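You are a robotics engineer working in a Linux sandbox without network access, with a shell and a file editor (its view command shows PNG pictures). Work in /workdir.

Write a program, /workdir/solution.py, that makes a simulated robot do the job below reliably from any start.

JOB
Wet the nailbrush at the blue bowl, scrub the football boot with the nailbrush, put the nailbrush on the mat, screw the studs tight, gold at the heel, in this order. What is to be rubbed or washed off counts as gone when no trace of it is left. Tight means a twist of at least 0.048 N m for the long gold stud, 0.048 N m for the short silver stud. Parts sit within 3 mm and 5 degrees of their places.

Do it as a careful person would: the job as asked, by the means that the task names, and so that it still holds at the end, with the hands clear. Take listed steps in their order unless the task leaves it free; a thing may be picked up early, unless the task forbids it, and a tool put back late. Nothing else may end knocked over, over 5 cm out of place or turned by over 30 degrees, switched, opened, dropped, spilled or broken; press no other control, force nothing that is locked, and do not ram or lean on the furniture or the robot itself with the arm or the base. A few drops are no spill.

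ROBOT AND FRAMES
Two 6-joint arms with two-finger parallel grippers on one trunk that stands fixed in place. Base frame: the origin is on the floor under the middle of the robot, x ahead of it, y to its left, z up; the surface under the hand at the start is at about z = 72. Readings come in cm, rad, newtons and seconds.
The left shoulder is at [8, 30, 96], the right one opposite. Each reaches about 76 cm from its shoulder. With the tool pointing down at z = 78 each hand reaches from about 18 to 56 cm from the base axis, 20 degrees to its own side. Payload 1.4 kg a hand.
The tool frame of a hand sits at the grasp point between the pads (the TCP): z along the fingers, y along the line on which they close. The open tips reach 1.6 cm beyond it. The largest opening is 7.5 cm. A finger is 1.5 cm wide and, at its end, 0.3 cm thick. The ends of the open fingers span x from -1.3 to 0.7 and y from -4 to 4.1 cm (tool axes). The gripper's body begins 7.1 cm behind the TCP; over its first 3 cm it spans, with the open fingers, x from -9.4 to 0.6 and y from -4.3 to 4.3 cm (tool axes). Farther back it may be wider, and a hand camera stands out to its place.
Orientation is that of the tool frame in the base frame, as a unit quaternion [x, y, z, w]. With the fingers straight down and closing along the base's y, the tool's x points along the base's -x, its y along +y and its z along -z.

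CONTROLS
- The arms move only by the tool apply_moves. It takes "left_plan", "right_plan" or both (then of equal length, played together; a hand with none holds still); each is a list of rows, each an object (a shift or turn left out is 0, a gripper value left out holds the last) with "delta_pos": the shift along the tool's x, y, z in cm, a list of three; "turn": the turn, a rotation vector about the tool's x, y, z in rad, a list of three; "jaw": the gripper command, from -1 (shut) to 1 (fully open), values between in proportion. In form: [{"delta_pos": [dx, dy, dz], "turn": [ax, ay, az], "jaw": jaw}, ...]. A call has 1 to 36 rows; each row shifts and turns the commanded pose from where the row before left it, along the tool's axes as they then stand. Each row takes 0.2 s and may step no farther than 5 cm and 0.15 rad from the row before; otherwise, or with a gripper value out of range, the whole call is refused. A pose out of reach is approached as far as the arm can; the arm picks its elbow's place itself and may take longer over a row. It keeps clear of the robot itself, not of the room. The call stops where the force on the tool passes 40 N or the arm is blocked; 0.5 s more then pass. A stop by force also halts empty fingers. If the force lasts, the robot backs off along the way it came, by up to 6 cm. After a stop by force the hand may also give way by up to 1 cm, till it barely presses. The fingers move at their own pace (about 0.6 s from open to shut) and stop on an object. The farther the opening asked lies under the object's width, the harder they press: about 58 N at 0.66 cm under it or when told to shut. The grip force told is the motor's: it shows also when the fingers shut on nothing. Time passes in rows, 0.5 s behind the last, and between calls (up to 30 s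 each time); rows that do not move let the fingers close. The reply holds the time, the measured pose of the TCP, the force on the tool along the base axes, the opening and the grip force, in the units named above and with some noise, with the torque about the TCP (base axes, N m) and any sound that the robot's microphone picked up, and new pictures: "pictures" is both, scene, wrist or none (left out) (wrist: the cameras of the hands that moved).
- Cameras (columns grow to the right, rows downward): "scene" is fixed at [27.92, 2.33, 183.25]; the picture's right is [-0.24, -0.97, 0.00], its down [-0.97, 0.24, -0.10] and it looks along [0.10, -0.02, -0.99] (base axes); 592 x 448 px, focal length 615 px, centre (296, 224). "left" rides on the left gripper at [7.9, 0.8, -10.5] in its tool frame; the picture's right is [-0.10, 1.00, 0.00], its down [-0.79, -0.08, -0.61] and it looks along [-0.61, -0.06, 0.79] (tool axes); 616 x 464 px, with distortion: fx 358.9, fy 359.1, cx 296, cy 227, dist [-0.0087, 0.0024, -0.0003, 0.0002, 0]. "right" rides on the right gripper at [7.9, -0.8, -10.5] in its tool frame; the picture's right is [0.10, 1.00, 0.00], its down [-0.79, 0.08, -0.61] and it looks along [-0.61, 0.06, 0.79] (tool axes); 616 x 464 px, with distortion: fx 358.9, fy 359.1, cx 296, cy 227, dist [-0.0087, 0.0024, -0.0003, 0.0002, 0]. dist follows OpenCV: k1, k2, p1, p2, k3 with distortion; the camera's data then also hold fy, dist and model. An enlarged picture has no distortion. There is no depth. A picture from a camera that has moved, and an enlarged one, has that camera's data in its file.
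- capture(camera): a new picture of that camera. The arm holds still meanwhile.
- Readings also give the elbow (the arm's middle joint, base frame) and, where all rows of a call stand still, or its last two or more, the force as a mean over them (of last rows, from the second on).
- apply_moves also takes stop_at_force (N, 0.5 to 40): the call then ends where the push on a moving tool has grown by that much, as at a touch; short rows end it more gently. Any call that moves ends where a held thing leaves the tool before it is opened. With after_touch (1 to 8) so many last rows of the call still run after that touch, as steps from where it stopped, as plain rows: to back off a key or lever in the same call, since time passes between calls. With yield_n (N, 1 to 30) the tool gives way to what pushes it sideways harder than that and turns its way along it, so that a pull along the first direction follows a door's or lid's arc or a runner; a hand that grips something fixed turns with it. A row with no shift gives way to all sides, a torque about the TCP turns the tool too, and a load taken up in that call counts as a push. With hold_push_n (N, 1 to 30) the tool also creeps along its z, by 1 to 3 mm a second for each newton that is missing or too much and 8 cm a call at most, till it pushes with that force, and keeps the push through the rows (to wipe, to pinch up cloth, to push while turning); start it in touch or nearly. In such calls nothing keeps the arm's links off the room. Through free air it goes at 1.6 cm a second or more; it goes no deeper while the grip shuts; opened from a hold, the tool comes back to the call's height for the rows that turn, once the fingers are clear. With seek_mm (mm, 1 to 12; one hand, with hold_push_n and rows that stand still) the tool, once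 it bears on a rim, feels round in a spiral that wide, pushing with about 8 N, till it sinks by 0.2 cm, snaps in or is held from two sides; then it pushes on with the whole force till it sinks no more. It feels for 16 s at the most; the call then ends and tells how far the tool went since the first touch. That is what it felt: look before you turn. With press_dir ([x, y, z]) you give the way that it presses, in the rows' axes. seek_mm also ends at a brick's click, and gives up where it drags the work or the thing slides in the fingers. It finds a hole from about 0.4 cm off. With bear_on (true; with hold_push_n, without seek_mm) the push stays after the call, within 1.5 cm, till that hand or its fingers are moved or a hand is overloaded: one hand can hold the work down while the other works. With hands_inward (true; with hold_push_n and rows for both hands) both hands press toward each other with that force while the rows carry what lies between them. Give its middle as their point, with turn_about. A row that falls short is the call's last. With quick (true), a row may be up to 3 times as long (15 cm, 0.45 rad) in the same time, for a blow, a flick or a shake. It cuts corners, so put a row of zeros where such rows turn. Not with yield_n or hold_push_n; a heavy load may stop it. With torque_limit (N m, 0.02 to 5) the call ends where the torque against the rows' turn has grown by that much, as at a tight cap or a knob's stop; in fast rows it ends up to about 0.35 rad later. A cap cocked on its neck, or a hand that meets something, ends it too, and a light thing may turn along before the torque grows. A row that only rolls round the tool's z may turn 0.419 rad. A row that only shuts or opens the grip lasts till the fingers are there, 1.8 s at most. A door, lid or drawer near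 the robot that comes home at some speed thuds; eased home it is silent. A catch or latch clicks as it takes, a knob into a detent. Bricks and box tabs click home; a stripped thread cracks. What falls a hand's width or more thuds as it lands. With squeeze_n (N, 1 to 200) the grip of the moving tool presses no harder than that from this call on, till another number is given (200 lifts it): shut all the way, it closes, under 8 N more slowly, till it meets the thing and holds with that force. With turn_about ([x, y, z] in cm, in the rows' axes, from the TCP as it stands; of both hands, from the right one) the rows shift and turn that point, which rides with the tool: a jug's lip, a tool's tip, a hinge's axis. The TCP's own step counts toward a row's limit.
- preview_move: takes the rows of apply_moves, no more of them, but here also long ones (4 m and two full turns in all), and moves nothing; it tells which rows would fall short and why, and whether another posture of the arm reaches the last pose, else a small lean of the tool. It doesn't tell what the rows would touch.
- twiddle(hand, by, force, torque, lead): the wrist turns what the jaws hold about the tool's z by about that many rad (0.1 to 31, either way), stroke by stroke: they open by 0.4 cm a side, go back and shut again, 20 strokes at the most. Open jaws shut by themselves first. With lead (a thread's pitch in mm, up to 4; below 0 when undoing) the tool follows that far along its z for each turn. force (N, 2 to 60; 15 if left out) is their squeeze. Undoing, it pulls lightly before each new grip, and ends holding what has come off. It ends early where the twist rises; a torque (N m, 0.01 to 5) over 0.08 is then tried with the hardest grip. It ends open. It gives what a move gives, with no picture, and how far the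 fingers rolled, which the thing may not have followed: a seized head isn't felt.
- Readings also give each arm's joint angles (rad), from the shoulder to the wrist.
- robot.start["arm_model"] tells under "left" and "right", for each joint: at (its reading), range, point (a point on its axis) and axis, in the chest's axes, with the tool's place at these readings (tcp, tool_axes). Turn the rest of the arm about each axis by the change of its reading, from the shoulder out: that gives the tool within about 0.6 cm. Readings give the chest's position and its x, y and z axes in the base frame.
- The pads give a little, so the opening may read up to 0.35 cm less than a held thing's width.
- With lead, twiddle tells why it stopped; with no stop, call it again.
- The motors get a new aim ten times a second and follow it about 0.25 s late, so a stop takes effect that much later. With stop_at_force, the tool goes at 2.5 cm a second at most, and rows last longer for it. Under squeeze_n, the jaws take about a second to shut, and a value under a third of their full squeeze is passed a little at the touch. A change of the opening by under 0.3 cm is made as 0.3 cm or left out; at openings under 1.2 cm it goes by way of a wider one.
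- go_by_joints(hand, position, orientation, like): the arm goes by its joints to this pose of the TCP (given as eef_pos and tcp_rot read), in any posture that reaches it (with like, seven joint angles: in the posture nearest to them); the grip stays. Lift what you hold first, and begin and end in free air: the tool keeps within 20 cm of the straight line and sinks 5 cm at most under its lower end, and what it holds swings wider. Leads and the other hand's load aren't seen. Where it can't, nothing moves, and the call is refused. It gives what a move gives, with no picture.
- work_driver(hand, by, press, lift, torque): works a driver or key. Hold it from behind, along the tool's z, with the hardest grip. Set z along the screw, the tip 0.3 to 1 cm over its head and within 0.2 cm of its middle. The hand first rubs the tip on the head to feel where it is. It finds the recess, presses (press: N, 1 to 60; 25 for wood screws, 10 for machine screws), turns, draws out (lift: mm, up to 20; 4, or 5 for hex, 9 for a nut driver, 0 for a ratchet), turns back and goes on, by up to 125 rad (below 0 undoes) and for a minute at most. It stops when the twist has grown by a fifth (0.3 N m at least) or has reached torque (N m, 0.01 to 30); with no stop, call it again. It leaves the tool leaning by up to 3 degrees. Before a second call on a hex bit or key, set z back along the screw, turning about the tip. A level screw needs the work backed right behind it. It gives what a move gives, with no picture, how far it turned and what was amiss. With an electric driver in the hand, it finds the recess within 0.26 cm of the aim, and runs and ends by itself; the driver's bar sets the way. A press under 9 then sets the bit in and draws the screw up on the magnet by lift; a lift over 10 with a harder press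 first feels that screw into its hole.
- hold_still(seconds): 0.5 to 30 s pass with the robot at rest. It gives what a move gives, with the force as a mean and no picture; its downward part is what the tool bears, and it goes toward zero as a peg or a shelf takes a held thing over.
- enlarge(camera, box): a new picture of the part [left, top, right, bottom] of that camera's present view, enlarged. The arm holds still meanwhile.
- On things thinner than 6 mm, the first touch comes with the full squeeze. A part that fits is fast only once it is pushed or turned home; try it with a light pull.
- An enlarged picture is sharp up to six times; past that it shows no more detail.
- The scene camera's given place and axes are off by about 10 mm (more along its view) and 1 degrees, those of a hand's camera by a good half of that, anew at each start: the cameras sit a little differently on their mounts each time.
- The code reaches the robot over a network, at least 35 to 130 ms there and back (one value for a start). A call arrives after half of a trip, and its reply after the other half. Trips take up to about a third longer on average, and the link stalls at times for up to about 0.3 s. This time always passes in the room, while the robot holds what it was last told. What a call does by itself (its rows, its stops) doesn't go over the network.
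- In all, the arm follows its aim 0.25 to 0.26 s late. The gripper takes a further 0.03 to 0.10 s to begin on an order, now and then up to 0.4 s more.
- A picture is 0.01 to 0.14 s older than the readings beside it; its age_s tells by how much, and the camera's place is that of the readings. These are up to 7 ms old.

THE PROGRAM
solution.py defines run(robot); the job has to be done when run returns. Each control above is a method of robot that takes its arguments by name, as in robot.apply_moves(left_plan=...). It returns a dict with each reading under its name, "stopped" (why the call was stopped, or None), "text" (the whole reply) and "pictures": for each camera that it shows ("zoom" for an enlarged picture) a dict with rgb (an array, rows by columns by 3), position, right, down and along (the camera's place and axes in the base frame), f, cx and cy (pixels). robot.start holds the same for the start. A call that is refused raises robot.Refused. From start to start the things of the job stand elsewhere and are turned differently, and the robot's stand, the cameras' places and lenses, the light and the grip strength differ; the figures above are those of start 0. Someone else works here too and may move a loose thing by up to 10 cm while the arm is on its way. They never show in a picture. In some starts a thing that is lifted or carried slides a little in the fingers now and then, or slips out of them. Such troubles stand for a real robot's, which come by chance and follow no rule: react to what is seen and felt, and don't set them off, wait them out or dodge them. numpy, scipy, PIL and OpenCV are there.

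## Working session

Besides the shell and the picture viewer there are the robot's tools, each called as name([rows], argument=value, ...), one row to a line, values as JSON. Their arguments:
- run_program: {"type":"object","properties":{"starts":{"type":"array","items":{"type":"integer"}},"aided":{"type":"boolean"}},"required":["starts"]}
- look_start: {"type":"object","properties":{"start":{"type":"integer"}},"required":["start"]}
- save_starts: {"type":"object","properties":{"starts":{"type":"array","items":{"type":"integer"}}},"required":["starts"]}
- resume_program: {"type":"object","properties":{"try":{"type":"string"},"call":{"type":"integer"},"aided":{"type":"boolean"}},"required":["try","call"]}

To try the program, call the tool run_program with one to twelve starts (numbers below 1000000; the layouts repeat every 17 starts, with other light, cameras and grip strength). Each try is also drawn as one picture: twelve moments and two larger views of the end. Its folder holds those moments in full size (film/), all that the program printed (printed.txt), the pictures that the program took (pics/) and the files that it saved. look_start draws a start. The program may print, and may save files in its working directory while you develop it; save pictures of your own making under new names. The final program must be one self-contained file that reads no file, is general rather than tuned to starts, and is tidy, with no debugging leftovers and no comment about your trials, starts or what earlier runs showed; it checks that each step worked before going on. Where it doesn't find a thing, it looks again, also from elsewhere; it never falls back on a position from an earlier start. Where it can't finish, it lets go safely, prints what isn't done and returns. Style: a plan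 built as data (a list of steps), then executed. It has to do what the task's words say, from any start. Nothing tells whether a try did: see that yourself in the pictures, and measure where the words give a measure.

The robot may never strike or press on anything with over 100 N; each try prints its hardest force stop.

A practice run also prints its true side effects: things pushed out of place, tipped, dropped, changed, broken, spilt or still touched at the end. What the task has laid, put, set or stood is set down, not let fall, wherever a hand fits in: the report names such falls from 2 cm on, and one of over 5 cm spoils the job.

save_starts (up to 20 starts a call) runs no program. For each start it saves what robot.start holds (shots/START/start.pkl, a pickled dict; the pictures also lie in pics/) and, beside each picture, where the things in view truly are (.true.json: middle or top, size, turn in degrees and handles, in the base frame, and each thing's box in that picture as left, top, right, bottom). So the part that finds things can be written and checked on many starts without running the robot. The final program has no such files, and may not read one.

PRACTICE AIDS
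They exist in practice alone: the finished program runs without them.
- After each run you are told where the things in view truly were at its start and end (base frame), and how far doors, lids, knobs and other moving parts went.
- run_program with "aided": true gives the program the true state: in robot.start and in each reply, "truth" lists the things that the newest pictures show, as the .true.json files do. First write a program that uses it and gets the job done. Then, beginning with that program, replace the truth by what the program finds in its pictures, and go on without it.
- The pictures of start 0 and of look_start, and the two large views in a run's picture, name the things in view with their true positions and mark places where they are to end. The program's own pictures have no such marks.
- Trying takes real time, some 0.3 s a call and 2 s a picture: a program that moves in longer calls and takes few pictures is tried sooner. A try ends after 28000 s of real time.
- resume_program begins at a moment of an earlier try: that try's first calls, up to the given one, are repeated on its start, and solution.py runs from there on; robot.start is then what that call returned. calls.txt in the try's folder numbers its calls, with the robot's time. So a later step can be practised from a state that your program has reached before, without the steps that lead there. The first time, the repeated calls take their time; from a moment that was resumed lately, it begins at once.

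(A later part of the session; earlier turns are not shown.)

```bash
cd /workdir; cat src/p3_boot.py src/p4_stud.py
```

```text
# ---------------------------------------------------------------- the boot on its board

# Sizes of the workpiece, from the middle of the sole; y runs toward the heel.
SOCKETS = np.array([[2.01, 9.57, 0], [-2.07, 9.57, 0], [3.32, -2.88, 0],
                    [-2.94, -2.88, 0], [2.50, -8.55, 0], [-2.97, -8.55, 0]])
RACK, BOARD, TABLE = -12.6, -13.5, -14.4
RACK_HOLES = np.array([[-12.5, y, RACK] for y in np.arange(-12.5, 13, 5)])


def dark_spots(view, scale):
    """Middles of small black holes in a light surface that shows `scale` pixels to the cm."""
    shrink = min(1.0, 22 / scale)
    value = cv2.GaussianBlur(view.rgb.astype(np.float32), (0, 0), 0.6 / shrink).max(2)
    value = cv2.resize(value, None, fx=shrink, fy=shrink, interpolation=cv2.INTER_LINEAR)
    light = cv2.morphologyEx(value, cv2.MORPH_CLOSE, cv2.getStructuringElement(cv2.MORPH_ELLIPSE, (25, 25)))
    _, labels, stats, _ = cv2.connectedComponentsWithStats(((value < 0.45 * light) & (light > 110)).astype(np.uint8))
    spots = []
    for i, (x, y, w, h, area) in enumerate(stats):
        if not (4 <= area <= 400 and view.inside(np.array([[x, y], [x + w, y + h]]), 5).all()):
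            continue
        box = np.s_[y - 4:y + h + 4, x - 4:x + w + 4]
        blob = (labels[box] == i).astype(np.uint8)
        near, far = cv2.dilate(blob, np.ones((5, 5))), cv2.dilate(blob, np.ones((7, 7)))
        rim = value[box][far > near]
        if rim.min() > 90 and rim.std() < 0.13 * rim.mean():
            weight = np.clip((0.9 - value[box] / np.median(rim)) / 0.5, 0, 1) * near
            spots.append(np.array(ndimage.center_of_mass(weight)[::-1]) + (x - 4, y - 4))
    return (np.array(spots).reshape(-1, 2) + 0.5) / shrink - 0.5


def camera_fit(view, points, slopes):
    """Camera pose that fits landmarks best, and the largest miss in pixels."""
    def miss(x):
        d = (points - view.p - x[:3]) @ (from_vector(x[3:]) @ view.R)
        return np.r_[(d[:, :2] / d[:, 2:] - slopes).ravel() * view.focal[0], x[:3] * 0.03, x[3:]]

    fit = least_squares(miss, np.zeros(6), method="lm")
    return (view.p + fit.x[:3], from_vector(fit.x[3:]) @ view.R), abs(fit.fun[:-6]).max()


def match_pattern(pattern, found, fits):
    """Lay a flat pattern on found points; `fits(factor, shift)` says which layings are allowed."""
    model, spots = pattern @ [1, 1j], found @ [1, 1j]
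    best = (np.inf, None)
    for (i, j), (a, b) in itertools.product(itertools.combinations(range(len(model)), 2),
                                            itertools.permutations(range(len(spots)), 2)):
        factor = (spots[a] - spots[b]) / (model[i] - model[j])
        laid = spots[a] + factor * (model - model[i])
        if fits(factor, (laid - model).mean()):
            gaps = abs(laid[:, None] - spots)
            cost = np.minimum(gaps.min(1), 0.9).sum()
            if cost < best[0]:
                best = cost, np.where(gaps.min(1) < 0.9, gaps.argmin(1), -1)
    return best[1]


def finger_tips(arm):
    """Both open fingertips in the hand camera; the fingers are what stayed dark in every picture."""
    fine = cv2.resize(arm.brightest.astype(np.float32), None, fx=4, fy=4, interpolation=cv2.INTER_CUBIC)
    arm.lens.p, arm.lens.R = arm.camera()
    middle = 4 * arm.lens.pixels(TIP)[0]
    tips = []
    for side in (-1, 1):
        u, v = (4 * arm.lens.pixels(TIP + [0, side * FULL_OPENING / 2, 0])).astype(int)
        part = fine[v - 160:v + 280]
        labels = cv2.connectedComponents((part < (np.percentile(part[:, u - 200:u + 200], 70) + 50) / 2).astype(np.uint8))[1]
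        root = labels[-1, u - 200:u + 200]
        if not root.any():
            return None
        rows, columns = np.nonzero(labels == np.bincount(root[root > 0]).argmax())
        height = np.where(side * (columns - middle) > 0, rows + side * 0.25 * columns, np.inf)
        top = height < height.min() + 12
        if not (150 < top.sum() < 520 and rows[top].min() > 0):
            return None
        tips.append((np.array([columns[top].mean(), rows[top].mean() + v - 160]) + 0.5) / 4 - 0.5)
    return arm.lens.slopes(np.array(tips))


class Boot:
    """The boot, sole up, with the board and the stud rack that it is mounted with."""

    def __init__(self, middle, yaw):
        self.p, self.R, self.yaw = np.array(middle, float), spin(UP, yaw), yaw
        self.sockets = self.world(SOCKETS)
        self.holes = self.world(RACK_HOLES)
        self.free = [True] * len(SOCKETS)

    def world(self, points):
        return self.p + np.asarray(points, float) @ self.R.T

    def local(self, points):
        return (points - self.p) @ self.R

    def sight(self, arm, view):
        """Note the sockets and rack holes in a wrist picture as landmarks for the arm's calibration."""
        spots = dark_spots(view, view.scale(self.p))
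        if len(spots) < 4:
            return False
        slopes, sockets = view.slopes(spots), self.sockets[self.free]
        marks = np.vstack([sockets, self.holes])
        guess, fine = copy.copy(view), view.focal[0] / arm.lens.focal[0]
        if len(arm.sightings) < 3:
            size = np.linalg.norm(self.p - view.p)
            near = np.argsort(np.linalg.norm(spots - view.pixels(self.p), axis=1))[:16]
            pairs = match_pattern(view.slopes(view.pixels(sockets)) * size, slopes[near] * size,
                                  lambda factor, shift: abs(factor - 1) < 0.22 and abs(shift) < 7)
            if pairs is None or (pairs >= 0).sum() < 5:
                return False
            (guess.p, guess.R), miss = camera_fit(view, sockets[pairs >= 0], slopes[near][pairs[pairs >= 0]])
            if miss > 1.0 * fine:
                return False
        gaps = np.linalg.norm(guess.pixels(marks)[:, None] - spots, axis=2)
        used = np.nonzero(gaps.min(1) < 13 * fine)[0]
        while len(used) >= 4:
            seen = slopes[gaps.argmin(1)[used]]
            (guess.p, guess.R), miss = camera_fit(view, marks[used], seen)
            if miss < 0.7 * fine:
                arm.sightings.append((arm.q, arm.sense, marks[used], seen, 0.15 / arm.lens.focal[0]))
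                return True
            used = np.delete(used, np.linalg.norm(guess.slopes(guess.pixels(marks[used])) - seen, axis=1).argmax())
        return False


# ---------------------------------------------------------------- a stud and its outline

FLATS = 1.7                               # across the flats
CORNER = FLATS / np.sqrt(3)
HEX = np.array([0, 0.05, 0.8, 0.9])        # heights of the underside, the flats' two ends and the cone's foot
HEX_RADII = np.array([0.94, CORNER, CORNER, 0.88])
PIN, PIN_RADIUS = 0.5, 0.245
CONES = {"gold": np.array([0.8, 0.36, 1.9, 0.21]),      # foot radius, tip radius, height, rounding
         "silver": np.array([0.8, 0.4, 1.5, 0.19])}
WASHER = (0.29, 0.754)                     # radii of a socket's hole and rim
HEX_NORMALS = level((np.arange(6) + 0.5) * np.pi / 3)


class Body:
    """A rigid thing of known shape; `score` tells how well its edges were last seen."""

    CENTRE = np.zeros(3)

    def __init__(self, p, R):
        self.p, self.R, self.score = np.array(p, float), R, 0.0

    @property
    def axis(self):
        return self.R[:, 2]

    @property
    def middle(self):
        return self.p + self.R @ self.CENTRE

    @property
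    def tilt(self):
        return np.arccos(np.clip(self.axis[2], -1, 1))

    def placed(self, p, R):
        twin = copy.copy(self)
        twin.p, twin.R = p, R
        return twin

    def carried(self, pose):
        return self.placed(pose[0] + pose[1] @ self.p, pose[1] @ self.R)

    def holder(self, body):
        """Pose of a tool that holds this body (given in the tool's frame) where another one is."""
        R = body.R @ self.R.T
        return body.p - R @ self.p, R

    def seen_from(self, pose):
        return self.placed((self.p - pose[0]) @ pose[1], pose[1].T @ self.R)


class Rings(Body):
    """Circles round one axis."""

    def __init__(self, p, radii):
        super().__init__(p, np.eye(3))
        self.radii = radii

    def edges(self, eye):
        around = level(np.arange(48) * np.pi / 24) @ self.R.T
        along = np.cross(self.axis, around)
        length = np.linalg.norm(np.cross(along, unit(eye - self.p)), axis=1) * np.pi / 24
        return (np.vstack([self.p + around * r for r in self.radii]), np.vstack([along] * len(self.radii)),
                np.concatenate([length * r for r in self.radii]))


class Stud(Body):
    """p is the middle of the hexagon's underside, z runs up the cone, x to a corner."""

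    CENTRE = np.array([0, 0, 0.425])

    def __init__(self, kind, p, R):
        super().__init__(p, R)
        self.kind = kind

    @property
    def tip(self):
        return self.p - PIN * self.axis

    def solid(self):
        normals = np.vstack([HEX_NORMALS, UP, -UP]) @ self.R.T
        return normals, normals @ self.p + np.r_[[FLATS / 2] * 6, CONES[self.kind][2], 0] + 0.05

    def spheres(self):
        return np.c_[self.p + np.outer([-0.25, 0.4, CONES[self.kind][2] - 0.55], self.axis), [0.25, 1.0, 0.6]]

    def hull(self):
        _, tip, height, rounding = CONES[self.kind]
        ring = level(np.arange(12) * np.pi / 6)
        return self.p + np.vstack([ring[::2] * CORNER, ring[::2] * CORNER + HEX[2] * UP, ring * PIN_RADIUS - PIN * UP,
                                   ring * (tip + rounding) + (height - 0.06) * UP]) @ self.R.T

    def edges(self, eye, count=6):
        """Points, directions and lengths of the edges that show from a viewpoint."""
        foot, tip, height, rounding = CONES[self.kind]
        eye = (eye - self.p) @ self.R
        t = ((np.arange(count) + 0.5) / count)[:, None]
        parts = []

        def segment(a, b, worth=1.0):
            parts.append((a + (0.08 + 0.84 * t) * (b - a), np.tile(unit(b - a), (count, 1)),
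                          np.full(count, worth * np.linalg.norm(b - a) / count)))

        def arc(points, around, radius, keep, worth=1.0):
            parts.append((points[keep], np.cross(UP, around)[keep],
                          np.full(keep.sum(), worth * 2 * np.pi * radius / len(around))))

        corners = level(np.arange(7) * np.pi / 3)
        rings = [corners * radius + z * UP for radius, z in zip(HEX_RADII, HEX)]
        facing = [np.full(6, eye[2] < 0)]
        for low, high in zip(rings, rings[1:]):
            facing.append((np.cross(low[1:] - low[:-1], (high - low)[:-1]) * (eye - low[:-1])).sum(1) > 0)
        facing.append(np.full(6, eye[2] > HEX[3]))
        for i in range(6):
            if facing[2][i] or facing[2][i - 1]:
                segment(rings[1][i], rings[2][i])
            for k, ring in enumerate(rings):
                if facing[k][i] or facing[k + 1][i]:
                    segment(ring[i], ring[i + 1], 0.5 if facing[k][i] and facing[k + 1][i] and k != 2 else 1.0)

        slope = np.arctan2(foot - tip - rounding, height - rounding - HEX[3])
        bend = tip * np.array([1, 0, 0]) + (height - rounding) * UP
        around = level((np.arange(5 * count) + 0.5) * 2 * np.pi / (5 * count))
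        ray = unit(eye - HEX[3] * UP)
        away, side = np.hypot(*ray[:2]) + 1e-9, heading(ray)
        cosine = -np.tan(slope) * ray[2] / away
        for sign in (-1, 1):
            if abs(cosine) < 1:
                out = level(side + sign * np.arccos(cosine))
                segment(out * foot + HEX[3] * UP,
                        out * (tip + rounding * np.cos(slope)) + (bend[2] + rounding * np.sin(slope)) * UP)
            out = level(side + sign * np.pi / 2) * PIN_RADIUS
            segment(out, out - (PIN - 0.06) * UP)
        rise = np.arctan(-(around @ ray) / (ray[2] + 1e-9))[:, None]
        arc(around * (tip + rounding * np.cos(rise)) + UP * (bend[2] + rounding * np.sin(rise)),
            around, tip + rounding, rise[:, 0] > slope)
        arc(around * foot + HEX[3] * UP, around, foot, (around @ ray) * np.cos(slope) + ray[2] * np.sin(slope) > 0.1, 0.5)
        arc(around * (PIN_RADIUS - 0.03) - (PIN - 0.02) * UP, around, PIN_RADIUS, (around @ ray) * ray[2] > 0.05)

        points, along, length = (np.concatenate(x) for x in zip(*parts))
        sides = around[::max(1, count // 3)] * np.cos(slope) + UP * np.sin(slope)
        body = (np.vstack([HEX_NORMALS, UP, -UP]), np.r_[[FLATS / 2] * 6, HEX[2], -HEX[1]] - 0.02)
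        cone = (np.vstack([sides, UP, -UP]),
                np.r_[[foot * np.cos(slope) + HEX[3] * np.sin(slope)] * len(sides), height - 0.06, -HEX[2]] - 0.05)
        keep = ~hidden(points, eye, body) & ~hidden(points, eye, cone)
        length = length * np.linalg.norm(np.cross(along, ray), axis=1)
        return self.p + points[keep] @ self.R.T, along[keep] @ self.R.T, length[keep]


class Sketch:
    """A close picture prepared for finding edges near a point; further `solids` may hide parts of it."""

    def __init__(self, view, point, solids=()):
        self.view, self.solids = view, solids
        self.scale = view.scale(point)
        self.tone = np.log(view.rgb.astype(np.float32) + 14)
        self.blurred = {}

    def image(self, blur):
        if blur not in self.blurred:
            self.blurred[blur] = cv2.GaussianBlur(self.tone, (0, 0), max(0.7, blur * self.scale))
        return self.blurred[blur]

    def visible(self, points):
        return self.view.shows(points, self.solids)

    def offsets(self, points, along, reach):
        """Across each edge: its direction, how far the nearest clear edge lies, and how clear that is."""
        across = unit(np.cross(points - self.view.p, along))
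        s = np.linspace(-1.2, 1.2, 25) * reach
        strip = points[:, None, None] + s[:, None, None] * across[:, None, None] \
            + np.array([-0.05, 0, 0.05])[:, None] * along[:, None, None]
        at = self.view.pixels(strip).reshape(len(points), -1, 2).astype(np.float32)
        tone = cv2.remap(self.image(reach / 10), at[..., 0], at[..., 1], cv2.INTER_LINEAR, borderMode=cv2.BORDER_REPLICATE)
        tone = tone.reshape(len(points), 25, 3, 3)
        jump = np.linalg.norm((tone[:, 4:] - tone[:, :-4]).mean(2), axis=2)
        peak = (jump[:, 1:-1] >= jump[:, :-2]) & (jump[:, 1:-1] >= jump[:, 2:])
        clear = jump[:, 1:-1] / (jump[:, 1:-1] + 0.2) * peak
        i = (clear * np.exp(-0.8 * (s[3:-3] / reach) ** 2)).argmax(1)
        rows = np.arange(len(points))
        a, b, c = (jump[rows, i + k] for k in range(3))
        fine = np.clip(0.5 * (a - c) / np.minimum(a - 2 * b + c, -1e-6), -0.5, 0.5)
        return across, s[3:-3][i] + fine * (s[1] - s[0]), clear[rows, i]


def refine(guess, sketches, reaches=(0.25, 0.25, 0.15, 0.15, 0.08, 0.08, 0.05, 0.05), loose=(0.3, 0.3)):
    """Move a body's model onto the edges in the pictures; `loose` is the doubt (cm, rad) of the guess."""
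    body = guess.placed(guess.p, guess.R)
    prior = np.repeat(1 / np.square(loose), 3)
    for reach in reaches:
        H = np.diag(prior)
        g = prior * np.r_[guess.middle - body.middle, to_vector(guess.R @ body.R.T)]
        support = total = 0.0
        for sketch in sketches:
            points, along, length = body.edges(sketch.view.p)
            keep = sketch.visible(points)
            if keep.sum() > 5:
                across, offset, clear = sketch.offsets(points[keep], along[keep], reach)
                fit = length[keep] * clear / (1 + (offset / (0.35 * reach)) ** 2)
                J = np.hstack([across, np.cross(points[keep] - body.middle, across)])
                weight = fit * 60 / reach ** 2
                H, g = H + (J.T * weight) @ J, g + (J.T * weight) @ offset
                support, total = support + fit.sum(), total + length[keep].sum()
        step = np.linalg.solve(H, g)
        middle, body.R = body.middle + step[:3], from_vector(step[3:]) @ body.R
        body.p = middle - body.R @ body.CENTRE
    body.score = support / (total + 2.0)
    return body


def search(guess, sketches, shifts=(0,), tilts=(0,), loose=(0.5, 0.2), reach=0.12):
    """The best of many fits, begun at shifts (cm) across the view and at tilts (rad) toward the camera."""
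    across = sketches[0].view.R
    starts = []
    for right, down, tilt in itertools.product(shifts[::2], shifts, tilts):
        R = spin(across[:, 0], tilt) @ guess.R
        starts.append(guess.placed(guess.middle + across @ [right, down, 0] - R @ guess.CENTRE, R))
    rough = sorted((refine(s, sketches, (reach, reach, 0.06), loose) for s in starts), key=lambda s: -s.score)
    return max((refine(s, sketches, (0.06, 0.05, 0.05, 0.04, 0.04), loose) for s in rough[:3]), key=lambda s: s.score)


def resting_poses(kind):
    """The ways in which a stud can lie on level ground, at every heading."""
    on_cone = 109 if kind == "gold" else 120
    for tilt, roll, span in ((0, 0, 60), (180, 0, 60), (35, 0, 360), (42, 30, 360), (90, 30, 360),
                             (on_cone, 30, 360), (on_cone + 7, 0, 360)):
        for yaw in np.arange(0, span, 15):
            stud = Stud(kind, np.zeros(3), spin(UP, yaw * DEG) @ spin((0, 1, 0), tilt * DEG) @ spin(UP, roll * DEG))
            stud.p = -stud.middle * [1, 1, 0] - stud.hull()[:, 2].min() * UP
            yield stud


def recognise(sketch, guesses, span=0.9, keep=8):
    """The guesses that fit a picture best, each slid across the view by up to `span` cm."""
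    view, grid = sketch.view, 16.0
    shrink = grid / sketch.scale
    tone = cv2.resize(sketch.image(0.025), None, fx=shrink * 2, fy=shrink * 2, interpolation=cv2.INTER_AREA)
    gx, gy = cv2.Sobel(tone, -1, 1, 0) / 4, cv2.Sobel(tone, -1, 0, 1) / 4
    maps, reach = [], int(span * grid)
    for angle in np.arange(12) * np.pi / 12:
        across = np.linalg.norm(gy * np.cos(angle) - gx * np.sin(angle), axis=2)
        along = np.linalg.norm(gx * np.cos(angle) + gy * np.sin(angle), axis=2)
        clear = np.clip(across - 1.5 * along, 0, None)
        clear = cv2.dilate(cv2.blur(clear / (clear + 0.15), (3, 3)), np.ones((3, 3)))
        maps.append(np.pad(cv2.resize(clear, None, fx=0.5, fy=0.5, interpolation=cv2.INTER_AREA), reach))
    windows = np.lib.stride_tricks.sliding_window_view(np.array(maps), (2 * reach + 1,) * 2, (1, 2))
    found = []
    for stud in guesses:
        points, along, length = stud.edges(view.p, 4)
        at = view.pixels(points)
        bins = np.round(heading(view.pixels(points + 0.05 * along) - at) * 12 / np.pi).astype(int) % 12
        u, v = np.clip(np.round((at + 0.5) * shrink - 0.5).astype(int), 0, np.array(windows.shape[2:0:-1]) - 1).T
        length = length * sketch.visible(points)
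        score = np.tensordot(length, windows[bins, v, u], 1) / (length.sum() + 4)
        row, column = np.unravel_index(score.argmax(), score.shape)
        moved = stud.placed(stud.p + view.R[:, :2] @ [column - reach, row - reach] / grid, stud.R)
        moved.score = score.max()
        found.append(moved)
    return sorted(found, key=lambda s: -s.score)[:keep]
```

```bash
cd /workdir; cat src/p5_space.py src/p6_things.py src/p8_fit.py
```

```text
# ---------------------------------------------------------------- keeping clear of things

TRUNK = (-10, -41, 79), (14, 41, 86)      # the robot's own top plate
FINGER_Z = np.array([-5.1, -3.4, -2.3, -1.2, -0.3, 0.4, 1.0, 1.45])
FINGER_BACK = np.array([-8.6, -5.6, -4.1, -2.7, -2.0, -1.55, -1.1, -0.8])
FINGER_FRONT = np.linspace(0.7, 0.4, 8)
FINGER_THICK = np.array([3.2, 2.3, 1.6, 1.0, 0.75, 0.55, 0.35, 0.2])


def hand_spheres(opening, camera_y):
    """Spheres (x, y, z, radius) that cover a hand in its tool frame, padded more the farther from the tips."""
    spheres = [(x, side * (opening / 2 + 0.08 + y), z, 0.12)
               for z, back, front, thick in zip(FINGER_Z, FINGER_BACK, FINGER_FRONT, FINGER_THICK)
               for x in np.linspace(back, front, 3 if z > -1 else 5) for y in (0, thick) for side in (-1, 1)]
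    spheres += [(x, y, z, 0.8) for x in np.linspace(-8.6, -0.2, 4) for y in np.linspace(-3.5, 3.5, 4) for z in (-6.5, -9.3)]
    spheres += [(x, camera_y, -11.5, 0.7) for x in (0.5, 2.5, 4.5, 6.5)]
    spheres += [(8.7, camera_y, -11.5, 1.3), (-4.35, 0, -11, 3.1), (-4.35, 0, -14, 3.1)]
    spheres = np.array(spheres)
    spheres[:, 3] += np.minimum(0.45, 0.045 * np.linalg.norm(spheres[:, :3] - [0, 0, 1.5], axis=1))
    return spheres


def box_distance(points, low, high):
    d = np.maximum(np.asarray(low) - points, points - np.asarray(high))
    return np.linalg.norm(np.maximum(d, 0), axis=-1) + np.minimum(d.max(-1), 0)


class Scene:
    """What is known about the things on the table."""

    def __init__(self):
        self.boot = self.bowl = self.brush = self.mat = None
        self.studs = []

    @property
    def table(self):
        return self.boot.p[2] + TABLE if self.boot else TABLE_HEIGHT

    def ground(self, points):
        """Height of the table, the board or the rack under points."""
        x, y, _ = np.moveaxis(self.boot.local(points), -1, 0)
        return self.boot.p[2] + np.select([(abs(x + 12.5) < 1.25) & (abs(y) < 14), (abs(x + 5) < 13) & (abs(y) < 22)],
                                          [RACK, BOARD], TABLE)

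    def distance(self, points, skip=()):
        if self.boot is None:
            return np.minimum(points[..., 2] - TABLE_HEIGHT - 16, 62 - points[..., 0])
        local = self.boot.local(points)
        gaps = [local[..., 2] - TABLE, box_distance(local, (-18, -22, TABLE), (8, 22, BOARD)),
                box_distance(local, (-13.75, -14, TABLE), (-11.25, 14, RACK)),
                box_distance(local, (20, -99, TABLE), (99, 99, 14)),
                box_distance(np.stack([sole_distance(local[..., 0], local[..., 1]), local[..., 2]], -1), (-99, -99), (0, 0)),
                box_distance(local, (-4, -11, TABLE), (4, 11, BOARD - 0.3)) - 1.5]
        for stud in self.studs:
            if stud not in skip:
                x, y, z = np.moveaxis((points - stud.p) @ stud.R, -1, 0)
                height = CONES[stud.kind][2]
                gaps.append(box_distance(np.stack([np.hypot(x, y) - np.interp(z, [0.8, height], [1.0, 0.6]), z], -1),
                                         (-9, -0.2), (0, height)))
        if self.bowl and self.bowl not in skip:
            x, y, z = np.moveaxis(points - self.bowl.p, -1, 0)
            gaps.append(box_distance(np.stack([np.hypot(x, y), z], -1), (6.0, -9), (6.7, 0)))
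        if self.brush and self.brush not in skip:
            gaps.append(box_distance((points - self.brush.p) @ self.brush.R, -BRUSH * [0.5, 0.5, 1], BRUSH * [0.5, 0.5, 0]))
        return np.min(gaps, 0)

    def clearance(self, arm, q, opening=None, load=None, skip=()):
        """Smallest gap between the things and an arm with a load (a body in the tool frame), per posture."""
        spheres = hand_spheres(arm.opening if opening is None else opening, arm.mount[0][1])
        spheres = np.vstack([spheres, load.spheres()]) if load else spheres
        p, R, joints, _ = arm.chain.forward(np.nan_to_num(q) + arm.error[:6])
        hand = p[:, None] + spheres[:, :3] @ np.swapaxes(R, 1, 2)
        links = np.stack([joints[:, 4], joints[:, 3], (2 * joints[:, 3] + joints[:, 2]) / 3], 1)
        points, radii = np.concatenate([hand, links], 1), np.r_[spheres[:, 3], 5.5, 5.0, 4.0]
        gaps = self.distance(points + arm.error[6:9], skip) - radii
        points, radii = points[:, radii > 0.7], radii[radii > 0.7]
        upper = joints[:, 2:3] - joints[:, 1:2]
        part = np.clip(((points - joints[:, 1:2]) * upper).sum(-1, keepdims=True) / (upper ** 2).sum(-1, keepdims=True), -0.3, 0.7)
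        own = np.minimum(box_distance(points, *TRUNK) - np.maximum(radii + 1.0, 5.4),
                         np.linalg.norm(points - joints[:, 1:2] - part * upper, axis=-1) - 6.5 - radii)
        return np.minimum(gaps.min(1), own.min(1))

    def room(self, arm, poses, opening=None, skip=()):
        """Ease of poses: the gap (cm) to the things, or 20 times the joints' margin (rad) if that is less."""
        q = arm.joints(*stack(poses))
        room = 20 * (arm.chain.margin(q) - 0.02)
        if (room > 0).any():
            room[room > 0] = np.minimum(room[room > 0], self.clearance(arm, q[room > 0], opening, skip=skip))
        return room

    def route(self, arm, goal, skip=()):
        """Postures from where an arm is to a goal posture, keeping clear of everything."""
        ends = np.array([arm.q, goal])
        places = arm.pose_at(ends)[0]
        tight = np.minimum(self.clearance(arm, ends, load=arm.held, skip=skip), 1.5) - 0.25

        def steps(a, b, fine=1.0):
            (p0, p1), (R0, R1) = arm.pose_at(np.array([a, b]))
            size = max(np.linalg.norm(p1 - p0) / 3.5, np.linalg.norm(to_vector(R0.T @ R1)) / 0.125, abs(b - a).max() / 0.14)
            n = max(1, int(np.ceil(size * fine)))
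            return a + (b - a) * np.arange(1, n + 1)[:, None] / n

        def free(path):
            away = np.linalg.norm(arm.pose_at(path)[0][:, None] - places, axis=2)
            needed = np.minimum((tight + 0.2 * away).min(1), 2.0)
            return self.clearance(arm, path, load=arm.held, skip=skip) > needed

        nodes = list(ends)
        for q in (*ends, ends.mean(0)):
            p, R = arm.pose_at(q)
            inward = unit((arm.base - p) * [1, 1, 0])
            for shift in (4 * UP, 9 * UP, 17 * UP, -5 * R[:, 2], -12 * R[:, 2], 10 * UP + 6 * inward, 20 * UP + 8 * inward):
                nodes.append(arm.joints(p + shift, R))
            for radius, height in ((36, 98), (48, 98), (42, 110)):
                nodes.append(arm.joints((arm.base * [1, 1, 0]) - radius * inward + height * UP, attitude(heading(-inward), 0.6)))
        nodes = np.array(nodes)
        usable = (arm.chain.margin(nodes) > 0.03) & free(np.nan_to_num(nodes))
        nodes = nodes[usable | (np.arange(len(nodes)) < 2)]
        cost = np.linalg.norm((nodes[:, None] - nodes) * [2, 2, 1.5, 1, 1, 0.7], axis=2) + 0.1
        queue, done = [(0.0, 0.0, (0,))], set()
        while queue:
            _, spent, chain = heapq.heappop(queue)
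            last = chain[-1]
            if last in done or (len(chain) > 1 and not free(steps(nodes[chain[-2]], nodes[last], 2.5)).all()):
                continue
            if last == 1:
                return np.vstack([steps(nodes[i], nodes[j]) for i, j in zip(chain, chain[1:])])
            done.add(last)
            for i in set(range(len(nodes))) - done:
                heapq.heappush(queue, (spent + cost[last, i] + cost[i, 1] * (i != 1), spent + cost[last, i], chain + (i,)))
        raise Trouble(f"there is no free way for the {arm.side} arm")

    def travel(self, arm, pose, skip=()):
        """Take an arm through free air to a pose."""
        goal = arm.joints(*pose)
        if not arm.chain.margin(goal) > -0.02:
            raise Trouble(f"the {arm.side} arm cannot reach there")
        aims = arm.aims(self.route(arm, goal, skip))
        if not arm.send(aims + aims[-1:] * 2) or np.linalg.norm(arm.pose()[0] - pose[0]) > 2.0:
            arm.back_off()
            raise Trouble(f"the {arm.side} arm was stopped on its way")

    def lookouts(self, arm, points, distances, steep=0.5):
        """Postures in free air for looking down at points; the camera's places; which points each one shows."""
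        target = points.mean(0)
        grid = np.array(list(itertools.product(np.arange(-1.2, 1.21, 0.2), np.arange(-0.3, 1.0, 0.15), distances,
                                               (-0.5, 0, 0.5) if arm.held else (0,), np.arange(-0.45, 0.2, 0.12), [1])))
        R = attitude(heading(target - arm.base) + grid[:, 0], grid[:, 1])
        place, axes = arm.camera()
        ray = (R @ axes @ unit(grid[:, 3:])[..., None])[..., 0]
        eyes = target - grid[:, 2:3] * ray
        q = arm.joints(eyes - R @ place, R)
        good = arm.chain.margin(q) > 0.06
        good[good] = self.clearance(arm, q[good], load=arm.held) > 3.5
        if not good.any():
            raise Trouble(f"the {arm.side} hand has no place to look from")
        good &= -ray[:, 2] > min(steep, -ray[good, 2].min() - 0.25)
        return q[good], eyes[good], arm.in_view((points - eyes[good, None]) @ R[good] + place)


# ---------------------------------------------------------------- finding the boot, the bowl, the brush and the mat

BRUSH = np.array([10.5, 3.8, 3.7])
BACK, ROUNDING = 1.8, 0.35                # of the brush's red back
BOWL_RIM, BOWL_HEIGHT = (6.1, 6.55), 5.0
MAT, MAT_HEIGHT = np.array([17.0, 10.0]), 0.3
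TABLE_HEIGHT = 72.0                       # as the robot's description gives it


class Brush(Body):
    """p is the middle of the back's top face, x runs along it, the bristles point down z."""

    CENTRE = np.array([0, 0, -BACK / 2])

    @property
    def foot(self):
        return self.p - BRUSH[2] * self.axis

    def solid(self):
        return block((self.p, self.R), -BRUSH * [0.5, 0.5, 1], BRUSH * [0.5, 0.5, 0])

    def spheres(self):
        centres = np.array(list(itertools.product(np.linspace(-4.4, 4.4, 5), (-1.1, 1.1), (-0.9, -2.8))))
        return np.c_[self.p + centres @ self.R.T, np.full(len(centres), 0.9)]

    def edges(self, eye):
        """The outline of the back, a box with rounded edges."""
        eye = (eye - self.middle) @ self.R
        inner, parts = np.r_[BRUSH[:2], BACK] / 2 - ROUNDING, []
        for k, along in enumerate(np.eye(3)):
            count = int(4 * inner[k]) + 4
            for corner in set(itertools.product(*[(0,) if i == k else (-1, 1) for i in range(3)])):
                ray = (eye - corner * inner) * (1 - along)
                sine = min(0.9, ROUNDING / np.linalg.norm(ray))
                for side in (-1, 1):
                    normal = side * np.sqrt(1 - sine ** 2) * np.cross(along, unit(ray)) + sine * unit(ray)
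                    if (normal * corner >= 0).all():
                        parts.append((corner * inner + ROUNDING * normal + np.linspace(-1, 1, count)[:, None] * inner * along,
                                      np.tile(along, (count, 1)), np.full(count, 2 * inner[k] / count)))
        points, along, length = (np.concatenate(x) for x in zip(*parts))
        length = length * np.linalg.norm(np.cross(along, unit(eye - points)), axis=1)
        return self.middle + points @ self.R.T, along @ self.R.T, length


def sole_distance(x, y):
    """Distance from the outline of the sole, below zero inside."""
    along = np.clip(y, -10.1, 9.6)
    return np.hypot(x, y - along) - np.interp(along, [-10.1, -6.5, -3, 3, 9.6], [3.7, 5.2, 4.95, 4.1, 3.9])


def rectangle(size):
    return lambda x, y: np.maximum(abs(x) - size[0] / 2, abs(y) - size[1] / 2)


def colour_classes(rgb):
    red, green, blue = np.moveaxis(rgb + 6, -1, 0)
    value, least = rgb.max(-1), rgb.min(-1)
    bright = np.percentile(value, 90)
    classes = {"red": (red > 1.5 * green) & (blue > 0.68 * green) & (red > 1.45 * blue),
               "blue": (blue > 1.2 * red) & (blue > 1.05 * green),
               "green": (green > 1.13 * red) & (green > blue),
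               "white": (least > 0.72 * value) & (value > 0.62 * bright),
               "dark": (least > 0.6 * value) & (value < 0.5 * bright)}
    classes["dark or red"] = classes["dark"] | classes["red"]
    classes["water"] = classes["blue"] | classes["white"]
    return {**classes, **{"not " + name: ~found for name, found in classes.items()}}


# A thing's height over the table, its outline, its symmetry, and the colours at distances from that outline.
LOOKS = {
    "boot": (-TABLE, sole_distance, 360, [("white", -2, -0.3), ("not white", 0.7, 2.5), ("green", 2, 12, 0.15)]),
    "bowl": (BOWL_HEIGHT, lambda x, y: np.hypot(x, y) - 6.35, 1,
             [("water", -9, -0.6), ("blue", -2.2, -0.6, 0.5), ("white", -0.25, 0.25, 0.7), ("not water", 0.8, 2.5)]),
    "brush": (BRUSH[2] - 0.4, rectangle(BRUSH), 180, [("red", -9, -0.2), ("not red", 0.7, 2.5)]),
    "mat": (MAT_HEIGHT, rectangle(MAT), 180, [("dark or red", -9, -0.2), ("not dark", 0.3, 2.0)]),
}


def spot(view, name, floor, middle, half, grain=0.4):
    """Score, place and yaw of the best match for a thing's look, within `half` cm of a place on a floor."""
    height, outline, symmetry, bands = LOOKS[name]

    def sheet(reach):
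        steps = np.arange(-int(reach / grain), int(reach / grain) + 1) * grain
        return np.stack(np.meshgrid(steps, steps, [0], indexing="ij"), -1)[:, :, 0]

    points = sheet(half + 10) + [middle[0], middle[1], floor + height]
    known = cv2.erode(view.shows(points.reshape(-1, 3)).reshape(points.shape[:2]).astype(np.float32), np.ones((3, 3)))
    classes = colour_classes(view.colours(points, grain))
    window, best = sheet(14 + max(band[2] for band in bands) if name == "boot" else 12), (0.0, None, 0.0)
    for yaw in np.arange(-symmetry // 2, symmetry // 2, 6) * DEG:
        distance = outline(*np.moveaxis(window @ spin(UP, yaw), -1, 0)[:2])
        score = (abs(points - middle)[..., :2].max(-1) <= half).astype(float)
        for colour, near, far, *enough in bands:
            band = ((distance > near) & (distance < far)).astype(np.float32)
            seen, right = (cv2.filter2D(layer, -1, band / band.sum(), borderType=cv2.BORDER_CONSTANT)
                           for layer in (known, known * classes[colour]))
            score *= np.clip(right / (0.85 * seen + 0.15) / (enough or [1])[0], 0, 1)
        if score.max() > best[0]:
            best = score.max(), points[np.unravel_index(score.argmax(), score.shape)], yaw
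    return best


# ---------------------------------------------------------------- screwing a stud in

WASHER_TOP = 0.07                         # above the sole
PITCH = 0.08
GRIP = np.array([0.22, 0.0, 1.32])        # where a leaning hand takes the hexagon, tool frame
ROUND_STUD = 3.0                          # opening that clears the hexagon's corners


def hand_heading(R):
    return heading(R[..., 1]) - np.pi / 2


def upright(held, tip, yaw):
    """Tool pose at a heading that holds a stud upright with its pin's end at a point."""
    sideways = unit(np.array([0, 1.0, 0]) - held.axis * held.axis[1])
    R = spin(UP, yaw) @ np.array([np.cross(sideways, held.axis), sideways, held.axis])
    return tip - R @ held.tip, R


def longest_run(allowed):
    """First and last index of the longest row of True."""
    labels, count = ndimage.label(allowed)
    if not count:
        return None
    run = np.nonzero(labels == np.bincount(labels)[1:].argmax() + 1)[0]
    return run[0], run[-1]


def swing(scene, arm, point, pose_at, opening, skip=()):
    """The widest range of headings round a point through which the hand can turn."""
    yaws = heading(point - arm.base) + np.arange(-100, 101, 5) * DEG
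    q = arm.joints(*stack([pose_at(yaw) for yaw in yaws]))
    run = longest_run((arm.chain.margin(q) > 0.04) & (scene.clearance(arm, q, opening, skip=skip) > 0.02))
    return (yaws[run[0]], yaws[run[1]]) if run else (0.0, 0.0)


def arc(pose_at, start, end, step=0.135):
    return [pose_at(yaw) for yaw in np.linspace(start, end, 2 + int(abs(end - start) / step))[1:]]


def watch(arm, guess, span=0.0, tilt=8 * DEG, width=5.0):
    """Fit a stud in a new close picture; it may lie up to `span` cm from the guess."""
    view = arm.zoom(guess.middle, width)
    sketch = Sketch(view, guess.middle)
    tilts = np.linspace(-tilt, tilt, 2 * int(tilt / (4 * DEG) + 0.5) + 1)
    if span:
        guess = recognise(sketch, [guess], span)[0]
    stud = search(guess, [sketch], (0,) if span else (-0.12, 0, 0.12), tilts)
    return stud, sketch


def find_washer(sketch, place):
    washer = search(Rings(place, WASHER), [sketch], np.linspace(-0.3, 0.3, 7), loose=(0.6, 0.003), reach=0.07)
    return washer
```

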